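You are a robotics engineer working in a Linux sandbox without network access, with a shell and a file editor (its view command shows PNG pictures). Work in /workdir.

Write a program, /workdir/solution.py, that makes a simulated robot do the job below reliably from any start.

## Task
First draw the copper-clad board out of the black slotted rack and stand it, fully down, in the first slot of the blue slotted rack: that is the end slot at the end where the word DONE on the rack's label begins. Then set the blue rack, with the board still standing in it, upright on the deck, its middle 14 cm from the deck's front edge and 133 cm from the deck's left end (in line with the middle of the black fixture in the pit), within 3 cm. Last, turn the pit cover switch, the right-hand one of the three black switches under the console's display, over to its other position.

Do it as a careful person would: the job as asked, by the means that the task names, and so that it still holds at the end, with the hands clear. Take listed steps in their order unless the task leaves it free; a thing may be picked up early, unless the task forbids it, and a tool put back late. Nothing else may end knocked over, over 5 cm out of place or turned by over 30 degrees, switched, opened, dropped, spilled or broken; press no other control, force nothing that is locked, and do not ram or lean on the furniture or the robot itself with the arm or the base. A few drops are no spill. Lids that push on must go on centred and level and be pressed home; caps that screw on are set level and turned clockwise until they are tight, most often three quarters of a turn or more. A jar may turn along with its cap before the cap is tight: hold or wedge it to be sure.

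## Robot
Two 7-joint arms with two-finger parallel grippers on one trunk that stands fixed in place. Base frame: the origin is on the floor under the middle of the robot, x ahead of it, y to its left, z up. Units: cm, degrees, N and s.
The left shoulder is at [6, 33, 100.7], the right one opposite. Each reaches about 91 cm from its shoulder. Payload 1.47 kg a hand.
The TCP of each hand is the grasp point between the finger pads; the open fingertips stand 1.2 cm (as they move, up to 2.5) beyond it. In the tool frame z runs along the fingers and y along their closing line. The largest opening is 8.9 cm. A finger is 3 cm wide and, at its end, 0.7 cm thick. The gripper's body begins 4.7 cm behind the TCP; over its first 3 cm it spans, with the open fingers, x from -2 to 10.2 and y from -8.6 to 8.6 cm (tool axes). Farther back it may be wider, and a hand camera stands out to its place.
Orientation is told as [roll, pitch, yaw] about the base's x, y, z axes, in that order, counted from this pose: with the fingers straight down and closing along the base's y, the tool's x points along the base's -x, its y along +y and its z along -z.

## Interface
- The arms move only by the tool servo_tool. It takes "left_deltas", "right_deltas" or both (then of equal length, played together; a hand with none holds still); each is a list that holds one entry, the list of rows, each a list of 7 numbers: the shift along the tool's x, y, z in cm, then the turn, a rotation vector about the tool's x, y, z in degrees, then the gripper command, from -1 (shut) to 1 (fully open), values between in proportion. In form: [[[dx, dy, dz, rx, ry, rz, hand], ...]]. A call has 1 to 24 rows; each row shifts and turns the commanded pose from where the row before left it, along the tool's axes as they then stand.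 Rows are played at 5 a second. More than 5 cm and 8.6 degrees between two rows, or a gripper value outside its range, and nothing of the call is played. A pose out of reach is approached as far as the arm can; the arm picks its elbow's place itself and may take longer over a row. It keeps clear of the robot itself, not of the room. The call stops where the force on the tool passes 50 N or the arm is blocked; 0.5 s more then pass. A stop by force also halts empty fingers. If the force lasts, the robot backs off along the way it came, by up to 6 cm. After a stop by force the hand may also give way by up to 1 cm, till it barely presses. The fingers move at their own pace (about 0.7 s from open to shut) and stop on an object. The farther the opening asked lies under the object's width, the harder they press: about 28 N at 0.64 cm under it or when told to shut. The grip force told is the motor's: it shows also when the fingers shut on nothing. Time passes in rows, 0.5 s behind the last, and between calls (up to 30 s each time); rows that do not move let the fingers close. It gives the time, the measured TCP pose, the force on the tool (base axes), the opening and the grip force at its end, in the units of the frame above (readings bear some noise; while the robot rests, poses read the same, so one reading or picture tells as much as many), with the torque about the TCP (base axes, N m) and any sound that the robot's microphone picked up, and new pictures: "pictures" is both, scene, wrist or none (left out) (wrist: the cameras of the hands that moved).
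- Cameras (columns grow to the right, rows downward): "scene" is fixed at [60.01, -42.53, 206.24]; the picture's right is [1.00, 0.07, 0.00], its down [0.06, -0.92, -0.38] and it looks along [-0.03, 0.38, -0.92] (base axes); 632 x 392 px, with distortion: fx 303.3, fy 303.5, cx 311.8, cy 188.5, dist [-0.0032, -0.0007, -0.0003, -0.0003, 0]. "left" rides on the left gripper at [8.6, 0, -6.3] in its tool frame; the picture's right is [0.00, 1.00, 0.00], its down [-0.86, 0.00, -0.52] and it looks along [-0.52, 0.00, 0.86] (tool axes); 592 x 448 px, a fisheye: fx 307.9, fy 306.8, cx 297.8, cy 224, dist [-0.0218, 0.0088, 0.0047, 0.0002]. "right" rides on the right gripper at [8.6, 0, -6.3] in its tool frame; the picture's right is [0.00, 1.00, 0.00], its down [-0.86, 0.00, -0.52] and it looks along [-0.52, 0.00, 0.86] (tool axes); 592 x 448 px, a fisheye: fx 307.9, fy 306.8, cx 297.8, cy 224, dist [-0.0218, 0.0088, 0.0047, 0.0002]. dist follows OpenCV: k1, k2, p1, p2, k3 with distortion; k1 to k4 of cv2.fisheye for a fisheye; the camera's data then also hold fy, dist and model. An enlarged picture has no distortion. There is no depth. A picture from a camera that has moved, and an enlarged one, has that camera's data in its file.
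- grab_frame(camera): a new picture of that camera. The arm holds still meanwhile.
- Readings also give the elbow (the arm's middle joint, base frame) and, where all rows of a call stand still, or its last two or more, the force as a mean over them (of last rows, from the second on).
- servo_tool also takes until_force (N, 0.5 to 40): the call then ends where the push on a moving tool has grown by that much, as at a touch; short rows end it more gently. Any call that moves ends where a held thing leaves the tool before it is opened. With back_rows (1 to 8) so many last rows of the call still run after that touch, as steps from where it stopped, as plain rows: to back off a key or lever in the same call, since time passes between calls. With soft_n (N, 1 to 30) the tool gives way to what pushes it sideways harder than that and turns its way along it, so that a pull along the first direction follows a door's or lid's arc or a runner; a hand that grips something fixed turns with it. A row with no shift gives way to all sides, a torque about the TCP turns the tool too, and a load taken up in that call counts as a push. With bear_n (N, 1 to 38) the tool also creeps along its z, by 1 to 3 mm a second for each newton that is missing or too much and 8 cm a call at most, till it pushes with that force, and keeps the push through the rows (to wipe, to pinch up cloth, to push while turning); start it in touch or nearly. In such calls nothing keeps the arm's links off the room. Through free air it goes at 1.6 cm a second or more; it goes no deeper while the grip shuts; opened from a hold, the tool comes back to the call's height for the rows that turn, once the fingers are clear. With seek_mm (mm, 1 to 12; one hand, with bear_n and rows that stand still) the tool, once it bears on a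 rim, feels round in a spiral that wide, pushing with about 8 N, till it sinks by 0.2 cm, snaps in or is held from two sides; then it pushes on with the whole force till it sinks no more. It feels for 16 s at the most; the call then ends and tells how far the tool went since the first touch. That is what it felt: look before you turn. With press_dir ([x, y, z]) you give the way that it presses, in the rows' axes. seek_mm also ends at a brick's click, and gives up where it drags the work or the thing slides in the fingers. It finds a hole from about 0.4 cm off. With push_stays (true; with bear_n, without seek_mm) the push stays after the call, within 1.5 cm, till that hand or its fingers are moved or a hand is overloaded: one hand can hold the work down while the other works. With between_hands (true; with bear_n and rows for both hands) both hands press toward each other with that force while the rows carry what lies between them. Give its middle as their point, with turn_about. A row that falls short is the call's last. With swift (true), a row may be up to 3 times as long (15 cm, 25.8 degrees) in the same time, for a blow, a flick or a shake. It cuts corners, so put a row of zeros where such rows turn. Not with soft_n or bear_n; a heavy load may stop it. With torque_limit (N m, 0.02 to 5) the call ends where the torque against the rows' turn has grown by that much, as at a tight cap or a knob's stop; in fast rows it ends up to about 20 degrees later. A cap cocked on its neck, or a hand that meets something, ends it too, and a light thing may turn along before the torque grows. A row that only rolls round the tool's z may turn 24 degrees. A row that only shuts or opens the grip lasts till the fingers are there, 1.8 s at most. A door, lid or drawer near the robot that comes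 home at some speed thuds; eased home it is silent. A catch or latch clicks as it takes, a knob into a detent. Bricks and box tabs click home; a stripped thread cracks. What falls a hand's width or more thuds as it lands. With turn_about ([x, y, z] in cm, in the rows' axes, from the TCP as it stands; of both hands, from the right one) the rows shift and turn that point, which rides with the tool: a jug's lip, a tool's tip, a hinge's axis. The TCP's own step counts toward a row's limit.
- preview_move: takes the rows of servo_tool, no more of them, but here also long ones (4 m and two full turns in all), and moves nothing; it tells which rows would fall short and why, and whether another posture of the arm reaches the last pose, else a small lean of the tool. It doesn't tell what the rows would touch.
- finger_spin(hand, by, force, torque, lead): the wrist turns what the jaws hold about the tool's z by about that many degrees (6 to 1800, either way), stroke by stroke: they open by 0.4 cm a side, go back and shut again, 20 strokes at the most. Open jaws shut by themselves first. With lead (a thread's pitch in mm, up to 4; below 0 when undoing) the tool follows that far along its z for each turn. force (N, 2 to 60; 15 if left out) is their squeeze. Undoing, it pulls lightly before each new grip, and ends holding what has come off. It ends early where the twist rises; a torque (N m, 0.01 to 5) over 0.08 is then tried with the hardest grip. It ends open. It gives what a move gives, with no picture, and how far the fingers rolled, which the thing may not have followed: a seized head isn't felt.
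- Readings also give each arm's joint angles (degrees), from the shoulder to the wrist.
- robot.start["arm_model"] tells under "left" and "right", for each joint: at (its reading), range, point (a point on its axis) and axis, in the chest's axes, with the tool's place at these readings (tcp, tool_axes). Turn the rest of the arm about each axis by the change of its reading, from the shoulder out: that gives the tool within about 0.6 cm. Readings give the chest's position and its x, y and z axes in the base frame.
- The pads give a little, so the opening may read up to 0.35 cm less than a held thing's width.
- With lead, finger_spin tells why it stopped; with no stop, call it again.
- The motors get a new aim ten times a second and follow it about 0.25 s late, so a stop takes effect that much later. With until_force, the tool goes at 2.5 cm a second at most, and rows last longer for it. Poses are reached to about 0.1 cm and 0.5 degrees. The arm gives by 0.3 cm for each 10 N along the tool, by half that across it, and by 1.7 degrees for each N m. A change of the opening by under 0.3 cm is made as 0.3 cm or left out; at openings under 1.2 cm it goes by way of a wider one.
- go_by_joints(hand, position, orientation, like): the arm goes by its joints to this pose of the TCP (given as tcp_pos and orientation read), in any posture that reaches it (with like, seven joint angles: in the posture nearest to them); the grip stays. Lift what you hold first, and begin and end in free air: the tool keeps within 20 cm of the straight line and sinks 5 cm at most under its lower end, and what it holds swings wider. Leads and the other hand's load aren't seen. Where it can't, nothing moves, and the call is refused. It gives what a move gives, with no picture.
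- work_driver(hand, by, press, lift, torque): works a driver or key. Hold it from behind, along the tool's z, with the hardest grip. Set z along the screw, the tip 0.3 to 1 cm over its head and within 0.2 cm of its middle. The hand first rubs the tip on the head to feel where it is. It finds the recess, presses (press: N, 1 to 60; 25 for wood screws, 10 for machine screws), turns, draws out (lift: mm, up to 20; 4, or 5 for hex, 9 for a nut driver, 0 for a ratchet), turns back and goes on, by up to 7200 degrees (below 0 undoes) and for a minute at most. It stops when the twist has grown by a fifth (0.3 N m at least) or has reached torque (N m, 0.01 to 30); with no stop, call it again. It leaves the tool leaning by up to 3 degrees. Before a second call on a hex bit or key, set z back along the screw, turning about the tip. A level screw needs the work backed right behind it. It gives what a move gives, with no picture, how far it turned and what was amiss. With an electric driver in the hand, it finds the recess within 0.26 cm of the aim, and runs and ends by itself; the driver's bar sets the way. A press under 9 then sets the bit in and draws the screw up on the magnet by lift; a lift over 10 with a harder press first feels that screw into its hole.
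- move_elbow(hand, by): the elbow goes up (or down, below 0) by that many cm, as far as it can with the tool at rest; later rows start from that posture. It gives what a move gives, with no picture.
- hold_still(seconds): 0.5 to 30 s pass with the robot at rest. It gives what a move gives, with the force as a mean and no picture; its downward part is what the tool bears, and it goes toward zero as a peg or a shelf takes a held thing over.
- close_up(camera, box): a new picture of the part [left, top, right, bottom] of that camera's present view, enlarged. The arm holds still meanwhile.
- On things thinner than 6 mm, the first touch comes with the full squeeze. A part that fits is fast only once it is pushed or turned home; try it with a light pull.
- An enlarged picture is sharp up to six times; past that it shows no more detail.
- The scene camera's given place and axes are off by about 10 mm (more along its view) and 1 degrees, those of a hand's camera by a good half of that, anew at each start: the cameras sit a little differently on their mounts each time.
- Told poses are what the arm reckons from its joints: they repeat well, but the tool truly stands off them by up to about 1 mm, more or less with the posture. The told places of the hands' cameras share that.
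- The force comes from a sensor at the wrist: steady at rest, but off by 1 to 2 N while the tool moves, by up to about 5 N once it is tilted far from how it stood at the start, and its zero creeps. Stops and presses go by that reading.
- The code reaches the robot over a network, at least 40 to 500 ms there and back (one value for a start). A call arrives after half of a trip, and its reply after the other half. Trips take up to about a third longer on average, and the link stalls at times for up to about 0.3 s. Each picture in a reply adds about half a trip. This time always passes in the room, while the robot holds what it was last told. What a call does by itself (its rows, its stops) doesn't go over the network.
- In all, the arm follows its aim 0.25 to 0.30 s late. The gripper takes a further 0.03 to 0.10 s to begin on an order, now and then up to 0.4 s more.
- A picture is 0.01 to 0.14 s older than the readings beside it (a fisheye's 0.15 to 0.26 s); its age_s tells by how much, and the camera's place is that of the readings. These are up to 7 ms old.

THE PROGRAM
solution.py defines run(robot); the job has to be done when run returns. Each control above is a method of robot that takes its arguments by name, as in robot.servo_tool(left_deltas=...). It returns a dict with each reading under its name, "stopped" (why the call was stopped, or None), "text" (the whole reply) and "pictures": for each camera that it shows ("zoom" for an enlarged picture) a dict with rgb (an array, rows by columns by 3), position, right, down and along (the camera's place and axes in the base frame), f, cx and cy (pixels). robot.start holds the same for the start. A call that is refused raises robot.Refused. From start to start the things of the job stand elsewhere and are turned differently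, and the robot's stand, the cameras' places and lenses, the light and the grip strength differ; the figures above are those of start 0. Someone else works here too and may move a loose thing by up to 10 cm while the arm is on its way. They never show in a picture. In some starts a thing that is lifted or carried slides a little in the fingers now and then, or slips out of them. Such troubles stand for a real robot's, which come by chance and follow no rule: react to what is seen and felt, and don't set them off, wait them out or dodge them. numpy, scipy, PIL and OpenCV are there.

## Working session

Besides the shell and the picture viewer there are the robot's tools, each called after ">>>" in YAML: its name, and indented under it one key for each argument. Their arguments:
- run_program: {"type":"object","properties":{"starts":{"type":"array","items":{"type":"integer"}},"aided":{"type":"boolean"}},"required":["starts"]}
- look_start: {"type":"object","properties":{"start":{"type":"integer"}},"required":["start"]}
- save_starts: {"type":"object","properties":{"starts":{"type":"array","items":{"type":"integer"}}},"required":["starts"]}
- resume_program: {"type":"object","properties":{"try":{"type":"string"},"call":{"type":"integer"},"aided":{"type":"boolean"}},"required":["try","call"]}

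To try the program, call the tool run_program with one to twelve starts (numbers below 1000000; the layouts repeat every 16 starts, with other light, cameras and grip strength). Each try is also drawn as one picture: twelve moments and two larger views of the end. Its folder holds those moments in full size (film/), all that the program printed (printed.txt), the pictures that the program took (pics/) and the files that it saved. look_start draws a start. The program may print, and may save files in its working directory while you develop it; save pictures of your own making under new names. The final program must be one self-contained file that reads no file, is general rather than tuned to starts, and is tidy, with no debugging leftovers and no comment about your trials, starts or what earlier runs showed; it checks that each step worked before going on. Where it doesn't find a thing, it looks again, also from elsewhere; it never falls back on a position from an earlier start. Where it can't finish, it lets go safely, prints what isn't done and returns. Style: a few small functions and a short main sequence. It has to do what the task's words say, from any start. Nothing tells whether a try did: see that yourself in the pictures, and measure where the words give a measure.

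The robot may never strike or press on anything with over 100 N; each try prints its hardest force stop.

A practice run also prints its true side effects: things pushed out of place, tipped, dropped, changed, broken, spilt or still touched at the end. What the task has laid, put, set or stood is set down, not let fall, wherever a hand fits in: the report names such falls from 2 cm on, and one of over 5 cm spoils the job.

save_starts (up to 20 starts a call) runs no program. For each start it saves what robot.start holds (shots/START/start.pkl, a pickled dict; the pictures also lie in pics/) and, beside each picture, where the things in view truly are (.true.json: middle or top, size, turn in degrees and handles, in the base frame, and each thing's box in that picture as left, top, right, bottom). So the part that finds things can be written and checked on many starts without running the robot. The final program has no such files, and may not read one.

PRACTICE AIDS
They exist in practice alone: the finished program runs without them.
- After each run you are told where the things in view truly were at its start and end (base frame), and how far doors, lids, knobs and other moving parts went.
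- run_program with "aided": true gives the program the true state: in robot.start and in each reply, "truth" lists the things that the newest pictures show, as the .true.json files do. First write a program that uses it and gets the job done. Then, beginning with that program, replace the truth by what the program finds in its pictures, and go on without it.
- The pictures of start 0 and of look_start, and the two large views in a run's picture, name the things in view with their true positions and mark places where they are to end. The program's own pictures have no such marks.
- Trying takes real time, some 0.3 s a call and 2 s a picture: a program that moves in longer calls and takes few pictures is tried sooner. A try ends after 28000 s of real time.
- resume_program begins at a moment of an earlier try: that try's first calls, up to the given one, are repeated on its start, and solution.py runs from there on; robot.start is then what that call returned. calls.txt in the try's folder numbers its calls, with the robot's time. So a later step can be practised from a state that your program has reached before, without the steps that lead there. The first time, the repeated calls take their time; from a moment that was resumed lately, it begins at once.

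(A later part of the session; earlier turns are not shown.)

View /tmp/a.png

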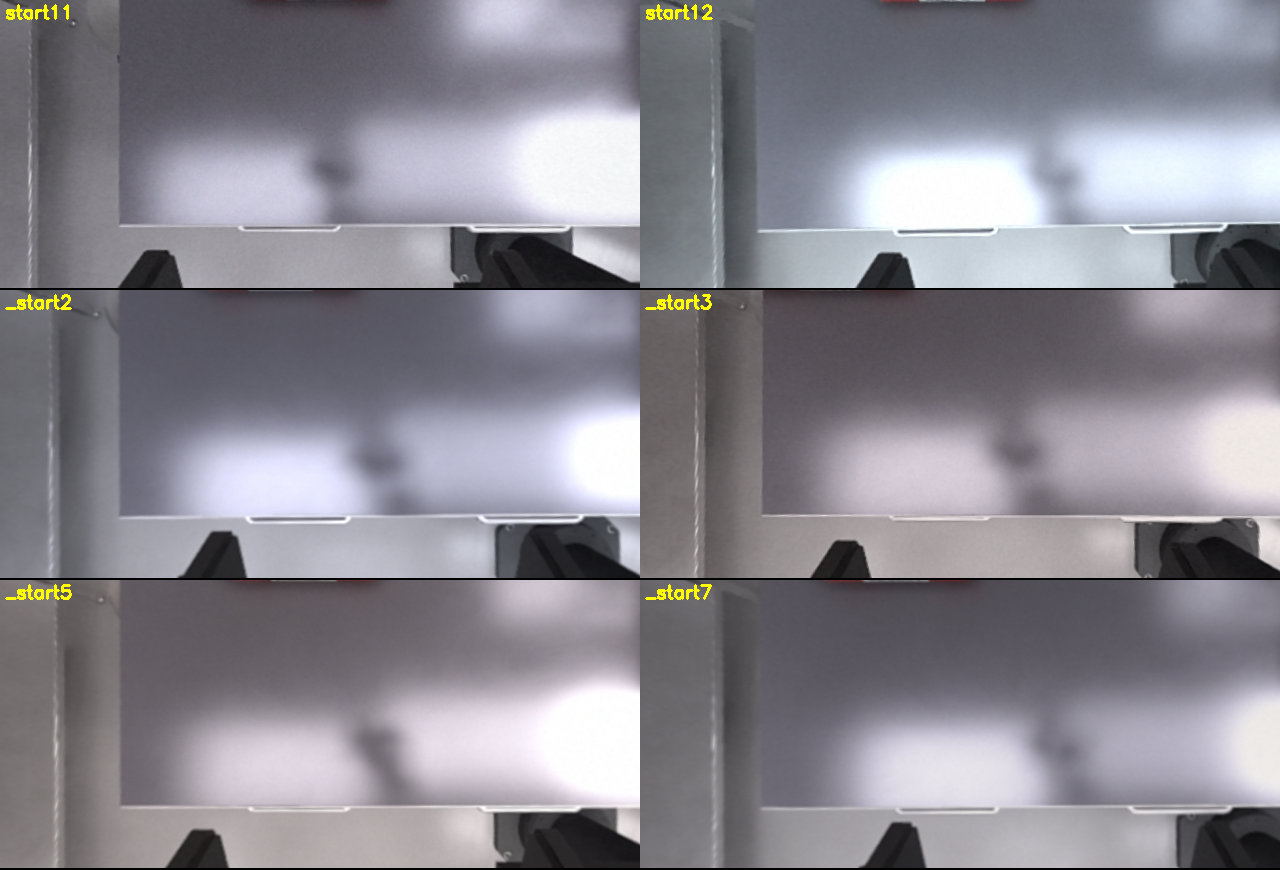

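```bash
cd /workdir && ls -la . dev && cat dev/p1_head.py
```

```text
.:
total 32
drwxr-xr-x  7 agent agent 4096 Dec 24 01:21 .
drwxr-xr-x 22 root  root  4096 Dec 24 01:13 ..
drwxr-xr-x  2 agent agent 4096 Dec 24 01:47 dev
drwxr-xr-x  2 agent agent 4096 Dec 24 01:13 pics
drwxr-xr-x 16 agent agent 4096 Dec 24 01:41 runs
drwxr-xr-x 22 agent agent 4096 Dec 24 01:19 shots
-rw-r--r--  1 agent agent 3742 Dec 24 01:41 solution.py
drwxr-xr-x  3 agent agent 4096 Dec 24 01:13 start0

dev:
total 104
drwxr-xr-x 2 agent agent 4096 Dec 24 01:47 .
drwxr-xr-x 7 agent agent 4096 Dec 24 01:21 ..
-rw-r--r-- 1 agent agent 2233 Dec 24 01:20 base.py
-rw-r--r-- 1 agent agent 2041 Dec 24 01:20 e1.py
-rw-r--r-- 1 agent agent 3678 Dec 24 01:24 e2.py
-rw-r--r-- 1 agent agent 5518 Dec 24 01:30 e3.py
-rw-r--r-- 1 agent agent 1770 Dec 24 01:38 e4.py
-rw-r--r-- 1 agent agent 1509 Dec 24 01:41 e5.py
-rw-r--r-- 1 agent agent 1854 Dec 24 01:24 kin.py
-rw-r--r-- 1 agent agent  688 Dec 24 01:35 load.py
-rw-r--r-- 1 agent agent  365 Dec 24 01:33 m3.py
-rw-r--r-- 1 agent agent  857 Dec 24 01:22 mont.py
-rw-r--r-- 1 agent agent 7743 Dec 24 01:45 p1_head.py
-rw-r--r-- 1 agent agent 5834 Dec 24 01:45 p2_rack.py
-rw-r--r-- 1 agent agent 7851 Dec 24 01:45 p3_find.py
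-rw-r--r-- 1 agent agent  545 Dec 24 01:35 t1.py
-rw-r--r-- 1 agent agent  729 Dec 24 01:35 t2.py
-rw-r--r-- 1 agent agent  931 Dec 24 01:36 t3.py
-rw-r--r-- 1 agent agent  516 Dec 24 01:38 t4.py
-rw-r--r-- 1 agent agent 1126 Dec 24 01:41 t5.py
-rw-r--r-- 1 agent agent  923 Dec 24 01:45 t6.py
-rw-r--r-- 1 agent agent  561 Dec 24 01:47 t7.py
"""Move the board to the DONE rack, set that rack before the pit, turn the pit cover switch.

Lengths are in cm and angles in degrees; poses are 4x4 matrices in the base frame.
A rack's frame lies on the deck under its middle, x along the slots and away from the robot.
The board's frame lies in its middle, x along its long side and y across its faces.
"""
import itertools

import cv2
import numpy as np
from scipy import ndimage
from scipy.optimize import least_squares
from scipy.spatial.transform import Rotation

RACK_TOP, RACK_FLOOR, RACK_WALL = 6.0, 0.7, 10.3
COMB_IN, COMB_OUT = 6.8, 9.8
SLOTS, SLOT_HALF = np.arange(-7.5, 8), 0.15
BOARD_HALF, BOARD_THICKNESS, BORDER = np.array([9.5, 6.9]), 0.13, 0.65
SEATED = RACK_FLOOR + BOARD_HALF[1]
GOAL_FROM_FRONT, GOAL_FROM_LEFT = 14.0, 133.0
HAND_CAMERA = np.array([8.6, 0.0, -6.3])
FULL_OPENING = 8.9


class Failed(Exception):
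    """A step could not be done."""


# ---------------------------------------------------------------- geometry

def turn(axes, *angles):
    return Rotation.from_euler(axes, np.squeeze(angles), degrees=True).as_matrix()


def attitude(roll, pitch, yaw):
    return turn("xyz", roll, pitch, yaw) @ np.diag([-1.0, 1.0, -1.0])


def pose(place=(0, 0, 0), axes=np.eye(3)):
    matrix = np.eye(4)
    matrix[:3, :3], matrix[:3, 3] = axes, place
    return matrix


def twist(step):
    """The pose made of a shift and a rotation vector."""
    return pose(step[:3], Rotation.from_rotvec(step[3:], degrees=True).as_matrix())


def step_between(a, b):
    """The shift and rotation vector, in a's axes, that lead from pose a to pose b."""
    change = np.linalg.inv(a) @ b
    return np.r_[change[:3, 3], Rotation.from_matrix(change[:3, :3]).as_rotvec(degrees=True)]


def apply(frame, points):
    return np.asarray(points, float) @ frame[:3, :3].T + frame[:3, 3]


def lattice(xs, ys, zs):
    return np.stack(np.meshgrid(xs, ys, zs, indexing="ij"), -1).astype(float)


def raised(frame, by):
    return pose([0, 0, by]) @ frame


def distance(a, b):
    return np.linalg.norm(a[:3, 3] - b[:3, 3])


# ---------------------------------------------------------------- pictures

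class View:
    """A picture, its camera, and the boxes (pose, low, high) known to block the sight."""

    def __init__(self, picture, mount=np.eye(4), blockers=()):
        self.picture, self.mount, self.blockers = picture, mount, list(blockers)
        axes = np.column_stack([picture[k] for k in ("right", "down", "along")])
        self.told = pose(picture["position"], Rotation.from_matrix(axes).as_matrix())
        self.focal = np.array([picture["f"], picture.get("fy", picture["f"])])
        self.centre = np.array([picture["cx"], picture["cy"]])
        self.fisheye = picture.get("model") == "fisheye"
        self.rgb = np.asarray(picture["rgb"], np.float32)
        self.grey = self.rgb.mean(2)
        red, _, blue = cv2.split(cv2.GaussianBlur(self.rgb, (0, 0), 0.8))
        self.blue = ((blue - red) / (blue + red + 20) > 0.22).astype(np.float32)

    @property
    def camera(self):
        return self.told @ self.mount

    def project(self, points):
        local = apply(np.linalg.inv(self.camera), points)
        if not self.fisheye:
            return local[..., :2] / np.maximum(local[..., 2:], 1e-3) * self.focal + self.centre
        radius = np.linalg.norm(local[..., :2], axis=-1, keepdims=True) + 1e-9
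        angle = np.arctan2(radius, local[..., 2:])
        bent = angle * np.polyval([*self.picture["dist"][::-1], 1], angle ** 2)
        return local[..., :2] / radius * bent * self.focal + self.centre

    def ray(self, pixel):
        flat = (np.asarray(pixel, float) - self.centre) / self.focal
        if self.fisheye:
            lens = np.asarray(self.picture["dist"], float)
            flat = cv2.fisheye.undistortPoints(flat.reshape(1, 1, 2), np.eye(3), lens).ravel()
        return self.camera[:3, :3] @ np.r_[flat, 1] / np.linalg.norm([*flat, 1])

    def sample(self, image, points):
        pixels = self.project(points)
        return ndimage.map_coordinates(image, [pixels[..., 1], pixels[..., 0]], order=1, mode="nearest")

    def sees(self, points):
        pixels = self.project(points)
        seen = np.all((pixels > 2) & (pixels < np.array(self.grey.shape[::-1]) - 3), -1)
        for frame, low, high in self.blockers:
            eye = apply(np.linalg.inv(frame), self.camera[:3, 3])
            way = apply(np.linalg.inv(frame), points) - eye + 1e-9
            a, b = (low - eye) / way, (high - eye) / way
            enter, leave = np.minimum(a, b).max(-1), np.maximum(a, b).min(-1)
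            seen &= np.maximum(enter, 0) > np.minimum(leave, 1)
        return seen


def gripper_boxes(tool, opening):
    """Boxes round the gripper's body, fingers and finger links."""
    inner = opening / 2 - 0.3
    boxes = [(tool, [-3, -9, -9], [3, 9, -4.3])]
    for side in (-1, 1):
        boxes.append((tool, [-1.8, side * inner, -5], [1.8, side * (inner + 1.8), 2.7]))
        boxes.append((tool, [-1.8, side * inner, -5], [1.8, side * (inner + 4.5), -1.5]))
    return boxes


def board_box(board):
    return board, [-9.7, -0.25, -7.1], [9.7, 0.25, 7.1]


def triangulate(views, pixels):
    """The point nearest to the pixels' rays, and its largest distance from one of them."""
    eyes = [view.camera[:3, 3] for view in views]
    rays = [view.ray(pixel) for view, pixel in zip(views, pixels)]
    across = [np.eye(3) - np.outer(ray, ray) for ray in rays]
    point = np.linalg.lstsq(sum(across), sum(a @ e for a, e in zip(across, eyes)), rcond=None)[0]
    return point, max(np.linalg.norm(a @ (point - e)) for a, e in zip(across, eyes))


def match_edges(view, image, frame, model):
    """Find where the image gets darker across each edge of a flat model.

    The model holds edge points, for each a reach toward its dark side, and the plane's normal.
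    Returns the points that were matched, their pixels and the edges' normals in the picture.
    """
    points, reaches, normal = model
    along = np.linspace(-1, 1, 25)
    lines = apply(frame, points[:, None] + reaches[:, None] * along[:, None])
    profile = view.sample(cv2.GaussianBlur(image, (0, 0), 0.6), lines)
    fall = -ndimage.gaussian_filter1d(profile, 1.5, order=1, mode="nearest")
    rows, peak = np.arange(len(points)), fall[:, 1:-1].argmax(1) + 1
    before, top, after = (fall[rows, peak + k] for k in (-1, 0, 1))
    good = view.sees(lines).all(1) & (abs(peak - 12) < 10) & (top > 0.005 * profile.mean(1))
    shift = along[peak] + (after - before) / (2 * top - before - after + 1e-6) / 24
    found = (points + reaches * shift[:, None])[good]
    pixels = view.project(apply(frame, found))
    tangents = view.project(apply(frame, found + np.cross(normal, reaches[good]))) - pixels
    normals = tangents[:, ::-1] * [1, -1] / np.linalg.norm(tangents, axis=1, keepdims=True)
    return points[good], pixels, normals


def edge_errors(view, frame, matches):
    points, pixels, normals = matches
    return ((view.project(apply(frame, points)) - pixels) * normals).sum(1)


def fit_edges(view, image, frame, model, free):
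    """Refine the free parts of a model's pose. Returns it and the share of edges that agree."""
    basis = np.eye(6)[free]
    for _ in range(3):
        matches = match_edges(view, image, frame, model)
        if len(matches[0]) < 20:
            return frame, 0.0
        fit = least_squares(lambda x: edge_errors(view, frame @ twist(x @ basis), matches),
                            np.zeros(len(free)), loss="soft_l1", f_scale=0.3)
        frame = frame @ twist(fit.x @ basis)
    tolerance = 0.003 * view.focal[0]
    return frame, np.sum(abs(fit.fun) < tolerance) / max(view.sees(apply(frame, model[0])).sum(), 40)
```

```bash
cd /workdir && cat dev/p2_rack.py dev/p3_find.py
```

```text
# ---------------------------------------------------------------- finding the racks

def teeth_model():
    """The outlines of the tops of a rack's teeth."""
    edges = []
    for comb, side in itertools.product((-1, 1), repeat=2):
        for x, slot in itertools.product(np.linspace(COMB_IN + 0.5, COMB_OUT - 0.5, 4), SLOTS):
            edges.append([[comb * x, slot + side * SLOT_HALF, RACK_TOP], [0, -side * 0.3, 0]])
        for tooth in np.arange(-8, 9) + side * 0.12:
            edges.append([[comb * COMB_OUT, tooth, RACK_TOP], [comb * 0.4, 0, 0]])
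            edges.append([[comb * COMB_IN, tooth, RACK_TOP], [-comb * 0.4, 0, 0]])
    return *np.array(edges).swapaxes(0, 1), [0, 0, 1]


def teeth_image(view, blue):
    """An image in which the teeth's tops are brighter than all around them."""
    return view.rgb[..., 2] - 0.7 * view.rgb[..., 0] if blue else view.grey


def plan_view(view, frame, blue):
    """At the height of the teeth, 1 mm a cell: log brightness, rack colour, and what is seen."""
    cells = np.arange(-250, 250) / 10
    points = apply(frame, lattice(cells, cells, RACK_TOP)[:, :, 0])
    shade = np.log(view.sample(view.grey, points) + 5)
    colour = view.sample(view.blue, points)
    if not blue:
        colour = (ndimage.maximum_filter(colour, 7) < 0.5) & (shade < np.log(np.median(view.grey) + 5))
    return shade, ndimage.grey_closing(colour.astype(np.float32), 7), view.sees(points)


def align_to_teeth(view, near, blue):
    """Turn a frame along the slots and lift it till their spacing in the picture is right."""
    frame = pose(near[:3, 3])
    shade, colour, seen = plan_view(view, frame, blue)
    detail = np.clip(shade - ndimage.gaussian_filter(shade, 4), -0.2, 0.2) * colour * seen
    power = ndimage.gaussian_filter(abs(np.fft.fftshift(np.fft.fft2(detail, (1024, 1024)))) ** 2, 3)
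    waves = lattice(*[(np.arange(1024) - 512) / 102.4] * 2, 0)[:, :, 0]
    power *= (abs(np.linalg.norm(waves, axis=-1) - 1) < 0.25) & (waves[..., 1] >= 0)
    blobs = ndimage.label(power > 0.5 * power.max())[0]
    peak = blobs == blobs.flat[power.argmax()]
    wave = np.average(waves[peak], axis=0, weights=power[peak] + 1e-9)
    rise = (view.camera[2, 3] - frame[2, 3] - RACK_TOP) * (1 - np.linalg.norm(wave))
    return frame @ pose(axes=turn("z", np.degrees(np.arctan2(-wave[0], wave[1])))), rise


def match_combs(view, frame, blue):
    """Move a nearly aligned frame to where two rows of dark slots and the rack's colour fit best."""
    shade, colour, seen = plan_view(view, frame, blue)
    shade = ndimage.gaussian_filter(shade, (1.5, 0.7))
    groove = np.minimum(np.roll(shade, 5, 1), np.roll(shade, -5, 1)) - shade
    groove = np.float32((np.clip(groove / 0.15, 0, 1) * colour - 0.3) * seen)
    colour = np.float32((colour - 0.5) * seen)
    cells, trials = np.arange(-115, 116) / 10, []
    for yaw in range(-7, 8):
        x, y, _ = abs(lattice(cells, cells, 0)[:, :, 0] @ turn("z", yaw)).transpose(2, 0, 1)
        comb = (x > COMB_IN) & (x < COMB_OUT)
        slots = comb * (y < 8) * np.maximum(-np.cos(2 * np.pi * y), 0)
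        body = comb * np.where(y < 8.4, 1.0, -1.0) * (y < 10) - (abs(x - 10.6) < 0.4) * (y < 8.4)
        score = (cv2.filter2D(groove, -1, slots) + 0.2 * cv2.filter2D(colour, -1, body))[90:-90, 90:-90]
        cell = np.array(np.unravel_index(score.argmax(), score.shape))
        trials.append((score.max(), pose([*(cell - 160) / 10, 0], turn("z", yaw))))
    return frame @ max(trials, key=lambda trial: trial[0])[1]


def refine_rack(view, rack, blue=True, free=(0, 1, 5)):
    """The rack's pose fitted to its teeth's edges, or None if they are not there."""
    rack, share = fit_edges(view, teeth_image(view, blue), rack, teeth_model(), list(free))
    view.share = share
    return rack if share > 0.4 else None


def find_rack(view, near, blue=True, height_known=True):
    """The pose of the blue or the black rack within 16 cm of `near`, or None."""
    frame, rise = align_to_teeth(view, near, blue)
    if height_known:
        return refine_rack(view, match_combs(view, frame, blue), blue)
    return refine_rack(view, match_combs(view, raised(frame, rise), blue), blue, range(6))


def solve_mount(views, sightings):
    """From several sightings of the blue rack: the camera's true seat on the hand, the rack's
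    pose, and the typical error in pixels of the view that fits worst."""
    model = teeth_model()
    matches = [match_edges(v, teeth_image(v, True), s, model) for v, s in zip(views, sightings)]
    first = sightings[0]

    def rack(x):
        return pose(x[6:9], turn("z", x[9]))

    def errors(x):
        for view in views:
            view.mount = twist(x[:6])
        return [edge_errors(view, rack(x), found) for view, found in zip(views, matches)]

    start = np.r_[np.zeros(6), first[:3, 3], np.degrees(np.arctan2(first[1, 0], first[0, 0]))]
    x = least_squares(lambda x: np.concatenate([*errors(x), x[:6]]), start, loss="soft_l1").x
    return twist(x[:6]), rack(x), max(np.median(abs(e)) for e in errors(x))


def blue_patch(view):
    """The middle of the largest blue patch in the picture, or None."""
    mask = cv2.morphologyEx(view.blue.astype(np.uint8), cv2.MORPH_CLOSE, np.ones((5, 5)))
    count, _, stats, middles = cv2.connectedComponentsWithStats(mask)
    if count < 2 or stats[1:, cv2.CC_STAT_AREA].max() < 400:
        return None
    return middles[1 + stats[1:, cv2.CC_STAT_AREA].argmax()]


def first_slot(view, rack):
    """The first slot's y in the blue rack: the end slot on the left of one who faces the label."""
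    label = apply(rack, lattice(-RACK_WALL, np.linspace(-4, 4, 33), np.linspace(1.6, 2.8, 5)))
    faces_robot = view.sample(view.blue, label).mean() < 0.8
    view.share = view.sample(view.blue, label).mean()
    return SLOTS[-1] if faces_robot else SLOTS[0]


# ---------------------------------------------------------------- finding the board

def outline_model(inset, side):
    """A rectangle `inset` inside the board's rim, dark toward the outside (1) or inside (-1)."""
    half_x, half_z = BOARD_HALF - inset
    edges = []
    for end, share in itertools.product((-1, 1), np.linspace(-0.9, 0.9, 16)):
        edges.append([[share * half_x, 0, end * half_z], [0, 0, end * side * 0.6]])
        edges.append([[end * half_x, 0, share * half_z], [end * side * 0.6, 0, 0]])
    return *np.array(edges).swapaxes(0, 1), [0, 1, 0]


def board_slot(view, rack):
    """The y in a rack of the slot over which the board's pale top edge shows, or None."""
    ys = np.arange(-105, 106) / 10
    points = apply(rack, lattice(np.linspace(-9, 9, 37), ys, SEATED + BOARD_HALF[1])[:, :, 0])
    shade = np.log(view.sample(view.rgb.min(2), points) + 10)
    sides = np.array([np.roll(shade, 5, 1), np.roll(shade, -5, 1)])
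    ridge = np.clip(shade - sides.max(0), 0, 0.4) + np.clip(shade - sides.min(0), 0, 0.6)
    score = np.mean(ridge * view.sees(points), 0) * (abs(ys) < 10)
    view.share = score.max(), ys[score.argmax()], score[abs(ys - ys[score.argmax()]) > 0.7].max()
    return np.floor(ys[score.argmax()]) + 0.5 if score.max() > 0.45 else None


def fit_board_face(view, board, pivot_height):
    """From a view of its face: the board's pose after any sliding or turning in its plane."""
    paleness = view.rgb.min(2)
    model = points, reaches, _ = outline_model(BORDER, -1)
    probes = np.array([points - reaches / 2, points + reaches / 2, points - 1.6 * reaches])[:, ::3]
    shade = np.log(cv2.GaussianBlur(paleness, (0, 0), 0.7) + 10)
    shifts = lattice(np.arange(-2, 2.1, 0.25), 0, np.arange(-5.5, 2, 0.25)).reshape(-1, 3)
    trials = []
    for angle in np.arange(-30, 31, 1.5):
        swing = pose([0, 0, pivot_height], turn("y", angle)) @ pose([0, 0, -pivot_height])
        probed = view.sample(shade, apply(board, apply(swing, probes)[:, None] + shifts[:, None]))
        score = np.clip(probed[0] - probed[1:], -0.3, 0.3).mean((0, 2))
        trials.append((score.max(), pose(shifts[score.argmax()]) @ swing))
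    score, change = max(trials, key=lambda trial: trial[0])
    board, share = fit_edges(view, paleness, board @ change, model, [0, 2, 4])
    view.share = score, share
    return board if score > 0.1 and share > 0.4 else None


def fit_board_edge(view, board):
    """From the holding hand's camera: the board's pose refined across its plane."""
    side = -1 if apply(np.linalg.inv(board), view.camera[:3, 3])[1] > 0 else 1
    points = lattice(np.linspace(-9, 9, 120), side * BOARD_THICKNESS / 2, BOARD_HALF[1]).reshape(-1, 3)
    model = points, np.tile([0, side * 0.25, 0], (len(points), 1)), [0, 0, 1]
    fitted, share = fit_edges(view, view.rgb[..., 0], board, model, [1, 5])
    change = abs(step_between(board, fitted))
    view.share = share
    return fitted if share > 0.4 and change[1] < 0.25 and change[5] < 1.2 else board


def lowest_corner(board):
    return apply(board, lattice([-BOARD_HALF[0], BOARD_HALF[0]], 0, -BOARD_HALF[1]))[..., 2].min()


def is_seated(board, rack):
    offset = step_between(raised(rack, SEATED), board)
    return abs(offset[2]) < 0.4 and abs(offset[4]) < 2.5


# ---------------------------------------------------------------- finding the deck and the switch

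def first_line(view, frame, across, along):
    """The first long edge met going along a frame's x through `across`, and its strength."""
    points = apply(frame, lattice(across, along, 0)[:, :, 0])
    shade = np.log(view.sample(view.grey, points) + 10)
    slope = abs(ndimage.gaussian_filter(shade, (1.5, 1), order=(1, 0))) * view.sees(points)
    strength = np.percentile(slope, 30, axis=1)
    first = np.argmax(strength >= 0.5 * strength.max())
    peak = first + strength[first:first + 10].argmax()
    return across[peak], strength[peak] / (np.median(strength[strength > 0]) + 1e-4)


def find_deck_corner(view, height):
    """The deck's front left corner (x to the back), from a camera above that part, or None."""
    below = [*view.camera[:2, 3], height]
    trials = []
    for yaw in np.arange(-12, 12.1, 0.2):
        frame = pose(below, turn("z", yaw))
        front, strength = first_line(view, frame, np.arange(18, -18, -0.1), np.arange(-35, 20, 0.5))
        trials.append((strength, frame @ pose([front, 0, 0])))
    front_strength, frame = max(trials, key=lambda trial: trial[0])
    sideways = frame @ pose(axes=turn("z", 90))
    end, end_strength = first_line(view, sideways, np.arange(0, 48, 0.1), np.arange(-16, -1, 0.25))
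    view.share = front_strength, end_strength
    return frame @ pose([0, end, 0]) if min(front_strength, end_strength) > 6 else None


def dark_patches(grey, level):
    """Labels of the patches darker than a level, with their holes filled."""
    return ndimage.label(ndimage.binary_fill_holes(ndimage.binary_opening(grey < level)))


def switch_pixel(view, deck):
    """The pixel of the right-hand one of the three black switches under the display, or None."""
    ahead = pose(view.camera[:3, 3], deck[:3, :3])
    points = apply(ahead, lattice(300, np.arange(350, -350, -1), np.arange(0, -500, -1))[0].swapaxes(0, 1))
    red, green, blue = (view.sample(view.rgb[..., k], points) for k in range(3))
    glow = (green > 1.4 * np.maximum(red, blue) + 10) & view.sees(points)
    words = ndimage.find_objects(ndimage.label(ndimage.maximum_filter(glow, (3, 15)))[0])
    if not words:
        return None
    rows, columns = max(words, key=lambda box: box[1].stop - box[1].start)
    width = columns.stop - columns.start
    under = np.s_[rows.stop:rows.stop + int(0.75 * width),
                  max(columns.start - width // 2, 0):columns.stop + width // 2]
    panel = np.max([red, green, blue], 0)[under]
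    if panel.size < 400:
        return None
    patches, _ = dark_patches(panel, 0.5 * np.median(panel))
    knobs = []
    for label, box in enumerate(ndimage.find_objects(patches), 1):
        patch = patches[box] == label
        if 0.1 * width < min(patch.shape) and max(patch.shape) < 0.35 * width and patch.mean() > 0.45:
            knobs.append((patch.sum(), *ndimage.center_of_mass(patches == label)))
    if len(knobs) < 3:
        return None
    left, middle, right = sorted(np.array(sorted(knobs)[-3:])[:, 1:], key=lambda knob: knob[1])
    if np.linalg.norm(left + right - 2 * middle) > 0.1 * width:
        return None
    return view.project(points[under][round(right[0]), round(right[1])])


def stripe_pixels(view):
    """The two ends of the white stripe on the switch that fills a close-up, or None."""
    grey = cv2.GaussianBlur(view.grey, (0, 0), 1.5)
    patches, count = dark_patches(grey, 0.6 * np.median(grey))
    if not count:
        return None
    height, width = grey.shape
    central = patches[height // 4:-height // 4, width // 4:-width // 4]
    knob = patches == 1 + np.bincount(central.ravel(), minlength=2)[1:].argmax()
    marks, count = ndimage.label(knob & (grey > (np.median(grey[knob]) + np.percentile(grey[knob], 99)) / 2))
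    if not count:
        return None
    pixels = np.argwhere(marks == 1 + np.bincount(marks.ravel())[1:].argmax())[:, ::-1]
    if len(pixels) < 100:
        return None
    spread, axes = np.linalg.eigh(np.cov(pixels.T))
    half = axes[:, 1] * np.sqrt(3 * spread[1]) * -np.sign(axes[1, 1])
    return pixels.mean(0) + [-half, half] if spread[1] > 5 * spread[0] else None


def stripe_angle(view, ends, face):
    """The stripe's angle, clockwise from upright, on a plane (a frame with x as its normal)."""
    eye = apply(np.linalg.inv(face), view.camera[:3, 3])
    low, high = (ray * -eye[0] / ray[0] for ray in (face[:3, :3].T @ view.ray(end) for end in ends))
    return np.degrees(np.arctan2(low[1] - high[1], high[2] - low[2]))
```

```bash
cd /workdir && cat dev/base.py dev/e3.py dev/load.py dev/t6.py dev/m3.py dev/mont.py; ls runs runs/004_start0
```

```text
import pickle
import numpy as np
from scipy.spatial.transform import Rotation as Rot

DOWN = np.diag([-1.0, 1.0, -1.0])

def ori(r=0, p=0, y=0):
    return Rot.from_euler("xyz", [r, p, y], degrees=True).as_matrix() @ DOWN

LOG = []
class Arm:
    def __init__(self, robot, side):
        self.robot, self.side, self.last, self.grip = robot, side, robot.start, 1.0
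    def read(self, k): return np.array(self.last[f"{self.side}_{k}"], float)
    @property
    def pos(self): return self.read("tcp_pos")
    @property
    def R(self): return ori(*self.read("orientation"))
    def rows(self, rows, **kw):
        self.last = self.robot.servo_tool(**{f"{self.side}_deltas": [[list(map(float, r)) for r in rows]]}, **kw)
        return self.last["stopped"]
    def show(self, tag=""):
        print(tag, self.last["time"], self.pos, self.read("orientation"), "F", self.read("ft_force"), "T", self.read("torque"), "w", self.read("width"), self.read("grip_force"), "q", self.read("joint angles"), self.last["stopped"])
    def move(self, pos=None, R=None, step=3.0, turn=7.0, **kw):
        p0, R0 = self.pos, self.R
        pos = p0 if pos is None else np.array(pos, float)
        R = R0 if R is None else R
        rv = Rot.from_matrix(R0.T @ R).as_rotvec(degrees=True)
        n = int(max(1, np.ceil(np.linalg.norm(pos - p0) / step), np.ceil(np.linalg.norm(rv) / turn)))
        rows = []
        for i in range(n):
            Ri = R0 @ Rot.from_rotvec(rv * i / n, degrees=True).as_matrix()
            rows.append([*(Ri.T @ (pos - p0) / n), *(rv / n), self.grip])
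        for i in range(0, n, 24):
            s = self.rows(rows[i:i + 24], **kw)
            if s: return s
    def set_grip(self, g, n=1):
        self.grip = g
        return self.rows([[0] * 6 + [g]] * n)
    def snap(self, tag, box=None):
        r = self.robot.grab_frame(camera=self.side) if box is None else self.robot.close_up(camera=self.side, box=box)
        pic = r["pictures"][self.side if box is None else "zoom"]
        LOG.append(dict(tag=tag, pic=pic, pos=self.pos, R=self.R, truth=r.get("truth"), box=box))
        return r

def truth(reply):
    return {t["name"]: t for t in reply["truth"]}
def dump():
    pickle.dump(LOG, open("log.pkl", "wb"))
np.set_printoptions(precision=2, suppress=True, linewidth=250)
def spin(ax, a): return Rot.from_euler(ax, a, degrees=True).as_matrix()
def run(robot):
    import sys, io
    out = sys.stdout; sys.stdout = open("full.txt", "w")
    L, R = Arm(robot, "left"), Arm(robot, "right")
    T = truth(robot.start); notes = []
    def upd(r, tag):
        if r.get("truth"):
            for n, t in truth(r).items():
                if n in T and "rack" in n and "centre" in t and np.linalg.norm(np.array(t["centre"]) - T[n]["centre"]) > 0.25 and not tag.startswith("r"):
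                    notes.append(f"{tag}: {n} {T[n]['centre']} -> {t['centre']} {t['yaw']}")
            T.update(truth(r))
        print(tag, [(T[n]["centre"], T[n]["yaw"], T[n]["tilt"], T[n]["foot_top_z"]) for n in ("copper-clad board", "done rack", "waiting rack") if n in T])
        return np.array(T["copper-clad board"]["centre"]), np.array(T["done rack"]["centre"])
    rel = {}
    def slid(A, k, tag):
        A.show(tag)
        d = upd(A.last, tag)[k] - A.pos
        if k in rel and np.linalg.norm(d - rel[k]) > 0.22: notes.append(f"{tag} t={A.last['time']}: slid {d - rel[k]} {T[('copper-clad board', 'done rack')[k]]['foot_top_z']}")
        rel[k] = d
    board, rack = upd(robot.start, "start"); sw = np.array(T["first cover switch"]["pivot"])
    CAM = np.array([8.6, 0, -6.3])
    try:
        R.last = robot.go_by_joints(hand="right", position=[40, -40, 118], orientation=[0, -10, 90], like=[-10, -10, 0, 90, 0, 90, 90]); R.show("R")
        F = ori(0, 25, 180)
        L.last = robot.go_by_joints(hand="left", position=list(rack + [0, 6, 33] - F @ CAM), orientation=[0, 25, 180], like=[30, 10, 0, 95, -15, 55, 35]); L.show("L")
        board, rack = upd(L.snap("c0"), "c0")
        for i, (o, Q) in enumerate([([0, 1, 22], F), ([0, 3, 25], ori(0, 25, 145)), ([-9, 8, 26], ori(0, 40, 165)), ([-2, 10, 24], spin("x", -15) @ ori(0, 25, 195))]):
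            L.move(rack + o - Q @ CAM, Q); L.show(); board, rack = upd(L.snap(f"c{i+1}"), f"c{i+1}")
        L.move([rack[0] - 2, rack[1] + 28, 116], F); L.show(); board, rack = upd(L.snap("mid"), "mid")
        L.move([rack[0] - 15, 68, 118], F, step=4.5); L.show(); board, rack = upd(L.snap("corner"), "corner")
        L.move(board + [-4, -7.5, 16], F, step=4.5); L.show(); board, rack = upd(L.snap("board"), "board")
        O = ori(0, -35, 90)
        R.move(rack + [0, -23, 24] - O @ CAM, O); R.show("R"); board, rack = upd(R.snap("obs0"), "obs0")
        L.grip = -0.4
        for _ in range(3):
            b0 = board
            L.move(board + [0, 0, 12], F); L.show(); board, rack = upd(L.snap("pre"), "pre")
            if np.linalg.norm(b0 - board) < 0.3: break
        L.move(board + [0, -0.1, 4.4], F, step=0.5, until_force=4); L.show()
        L.set_grip(-1); slid(L, 0, "grip")
        for i in range(12):
            b, _ = upd(L.last, "")
            if b[2] > 100.2: break
            L.move(L.pos + [0, 0, min(2.3, 100.6 - b[2])], F, step=0.6); slid(L, 0, f"lift{i}")
            if L.read("width") < 0.06: notes.append("LOST"); return
        R.snap("obs1")
        slot = rack + [0, 7.5, 0]
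        p = L.pos; q = np.array([slot[0], slot[1], p[2]])
        for i in range(1, 5):
            s = L.move(p + (q - p) * i / 4, F, step=0.5, until_force=2.5); slid(L, 0, f"carry{i}")
            if s: notes.append(s[:90])
            if L.read("width") < 0.06: notes.append("LOST"); return
        b, rack = upd(L.snap("over"), "over"); R.snap("obs2"); slot = rack + [0, 7.5, 0]
        for dy in (0, .08, -.08, .16, -.16, .24, -.24):
            b, rack = upd(L.last, "tap"); slot = rack + [0, 7.5, 0]
            aim = L.pos + slot - b; aim[2] = L.pos[2] + 99.4 - b[2]
            L.move(aim + [0, dy, 0], F); L.move(aim + [0, dy, 0], F)
            s = L.move(aim + [0, dy, -1.6], F, step=0.15, until_force=2.5); slid(L, 0, f"tap {dy}")
            if not s: break
        notes.append(f"dy {dy}")
        s = L.move(aim + [0, dy, -6.3], F, step=0.3, until_force=4); slid(L, 0, "down"); R.snap("obs3"); L.snap("down")
        L.set_grip(-0.5); L.move(L.pos + [0, 0, 9], F); L.show()
        L.grip = 1
        L.move(rack + [-4, 12, 22], F); b, rack = upd(L.snap("free"), "free")
        H = lambda a, lean: spin("x", a) @ ori(0, 90 - lean, 180)
        L.move([sw[0] - 30, 16, 116], H(0, 20)); L.show("con1"); upd(L.snap("con1"), "con1")
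        G = ori(0, 0, 90)
        R.grip = 0.5
        for _ in range(3):
            r0 = rack
            R.move(rack + [-8.5, 0, 8], G); R.show(); b, rack = upd(R.snap("rpre"), "prer")
            if np.linalg.norm(r0 - rack) < 0.3: break
        R.move(rack + [-8.5, 0.5, 0.7], G, step=0.5, until_force=5); R.show()
        R.set_grip(-1); slid(R, 1, "rgrip")
        p = R.pos + [0, 0, 1.6]
        R.move(p, G, step=0.4); slid(R, 1, "rlift")
        goal = sw + [-36, -38, 0]; q = np.array([goal[0] - 8.5, goal[1], p[2]])
        for i in range(1, 4):
            R.move(p + (q - p) * i / 3, G, step=1.2); slid(R, 1, f"rcarry{i}")
        R.move(q - [0, 0, 2], G, step=0.2, until_force=8); R.show("set")
        R.set_grip(0.5); R.move(R.pos + [0, 0, 8], G); R.grip = 1; R.move([goal[0], goal[1] - 3, 110], G); upd(R.snap("rset"), "rset")
        L.move(sw + [-18, 7, 2], H(0, 17)); L.show("con2"); L.snap("con2")
        L.move(sw + [-12, 0, 1], H(-30, 17)); L.show("con3"); L.snap("con3"); L.snap("con3z", [240, 110, 360, 230])
    finally:
        dump(); sys.stdout.close(); sys.stdout = out
        print("\n".join(notes))
import glob,pickle,time,sys
for f in sorted(glob.glob('/workdir/dev/p[0-9]_*.py')): exec(compile(open(f).read(),f,'exec'))
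np.set_printoptions(precision=2,suppress=True,linewidth=200)
def load(r): return {l['tag']:l for l in pickle.load(open(r+'/log.pkl','rb'))}
def tr(l,n): return {t['name']:t for t in l['truth']}[n]
def rk(l,n='done rack'): return pose(np.array(tr(l,n)['centre'])-[0,0,3],turn('z',tr(l,n)['yaw']+90))
def mk(l,m=np.eye(4)):
    w=l.get('width') or {'pre':2.7,'over':.13,'down':.13,'rpre':6.7}.get(l['tag'],8.9)
    b=gripper_boxes(pose(l['pos'],l['R']),w)
    if l['tag'] in('over','down'): b.append(board_box(pose(l['pos']-[0,0,4.4])))
    return View(l['pic'],m,b)
exec(open('/workdir/dev/load.py').read())
M=pickle.load(open('/tmp/mounts.pkl','rb')); A=np.array
for r in sorted(glob.glob('/workdir/runs/004*')):
    L=load(r); T=rk(L['c0']); m=M[r]; W=rk(L['board'],'waiting rack'); sw=A(tr(L['con1'],'first cover switch')['pivot']); print(r[-7:])
    for t in ('mid','board','pre'):
        v=mk(L[t],m); s=find_rack(v,pose([3,-5,0])@W,False); sh=v.share
        print('  ',t,None if s is None else (step_between(W,s)[[0,1,5]],round(sh,2),board_slot(v,s),A(v.share)),end='')
    v=mk(L['corner'],m); d=find_deck_corner(v,86); print('\n   deck',step_between(pose([sw[0]-50,sw[1]+95,86]),d)[[0,1,5]],A(v.share),end='')
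    V=[mk(L[t],m) for t in('con1','con2')]; px=[switch_pixel(v,d) for v in V]
    print(' sw',[None if p is None else p-v.project(sw-[1,0,0]) for p,v in zip(px,V)],end='')
    v=mk(L['con3z'],m); e=stripe_pixels(v); print(round(stripe_angle(v,e,pose(sw-[2.7,0,0])),1))
import sys,pickle,cv2
sys.path.insert(0,'/workdir/dev')
from mont import mont
ims=[];lab=[]
for a in sys.argv[2:]:
    r,tags=a.split(':')
    L={l['tag']:l for l in pickle.load(open(f'/workdir/runs/{r}/log.pkl','rb'))}
    for t in tags.split(','): ims.append(L[t]['pic']['rgb']); lab.append(r[4:]+' '+t)
cv2.imwrite(sys.argv[1],mont(ims,3,444,336,lab)[...,::-1])
import pickle,sys,cv2,numpy as np
def mont(ims, cols=2, W=640, H=480, labels=None):
    out=[]
    for i,im in enumerate(ims):
        s=min(W/im.shape[1],H/im.shape[0])
        im=cv2.resize(np.ascontiguousarray(im),None,fx=s,fy=s,interpolation=cv2.INTER_AREA if s<1 else cv2.INTER_CUBIC)[:H,:W]
        c=np.zeros((H,W,3),np.uint8); c[:im.shape[0],:im.shape[1]]=im
        if labels: cv2.putText(c,str(labels[i]),(5,18),0,0.6,(255,255,0),2)
        out.append(c)
    while len(out)%cols: out.append(np.zeros((H,W,3),np.uint8))
    return np.vstack([np.hstack(out[i:i+cols]) for i in range(0,len(out),cols)])
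if __name__=="__main__":
    L=pickle.load(open(sys.argv[1]+'/log.pkl','rb'))
    sel=[l for l in L if l['tag'] in sys.argv[3:]]
    cv2.imwrite(sys.argv[2],mont([l['pic']['rgb'][::-1,::-1] for l in sel],labels=[l['tag'] for l in sel])[...,::-1])
runs:
002_start1
003_start0
003_start10
004_start0
004_start11
004_start12
004_start2
004_start3
004_start5
004_start7
004_start9
005_start0
006_start0
006_start2

runs/004_start0:
calls.txt
film
film.png
full.txt
log.pkl
pics
printed.txt
solution.py
```

```bash
cd /workdir && python3 dev/m3.py /tmp/a.png 004_start0:corner 004_start2:corner 004_start3:corner 004_start5:corner 004_start7:corner 004_start9:corner 004_start11:corner 004_start12:corner,rset; cat dev/t7.py; ls /tmp/mounts.pkl
```

```text
exec(open('/workdir/dev/load.py').read())
from mont import mont
M=pickle.load(open('/tmp/mounts.pkl','rb')); A=np.array; ims=[]; lab=[]
for r in sorted(glob.glob('/workdir/runs/004*'))[1:7]:
    L=load(r); m=M[r]; sw=A(tr(L['con1'],'first cover switch')['pivot']); v=mk(L['corner'],m)
    P=apply(pose([sw[0]-50,sw[1]+95,86]),lattice(np.arange(28,-8,-.125),np.arange(15,-65,-.125),0)[:,:,0])
    ims.append(np.dstack([v.sample(v.rgb[...,k],P) for k in range(3)]).astype(np.uint8)); lab.append(r[-7:])
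cv2.imwrite('/tmp/a.png',mont(ims,2,640,290,lab)[...,::-1])
/tmp/mounts.pkl
```

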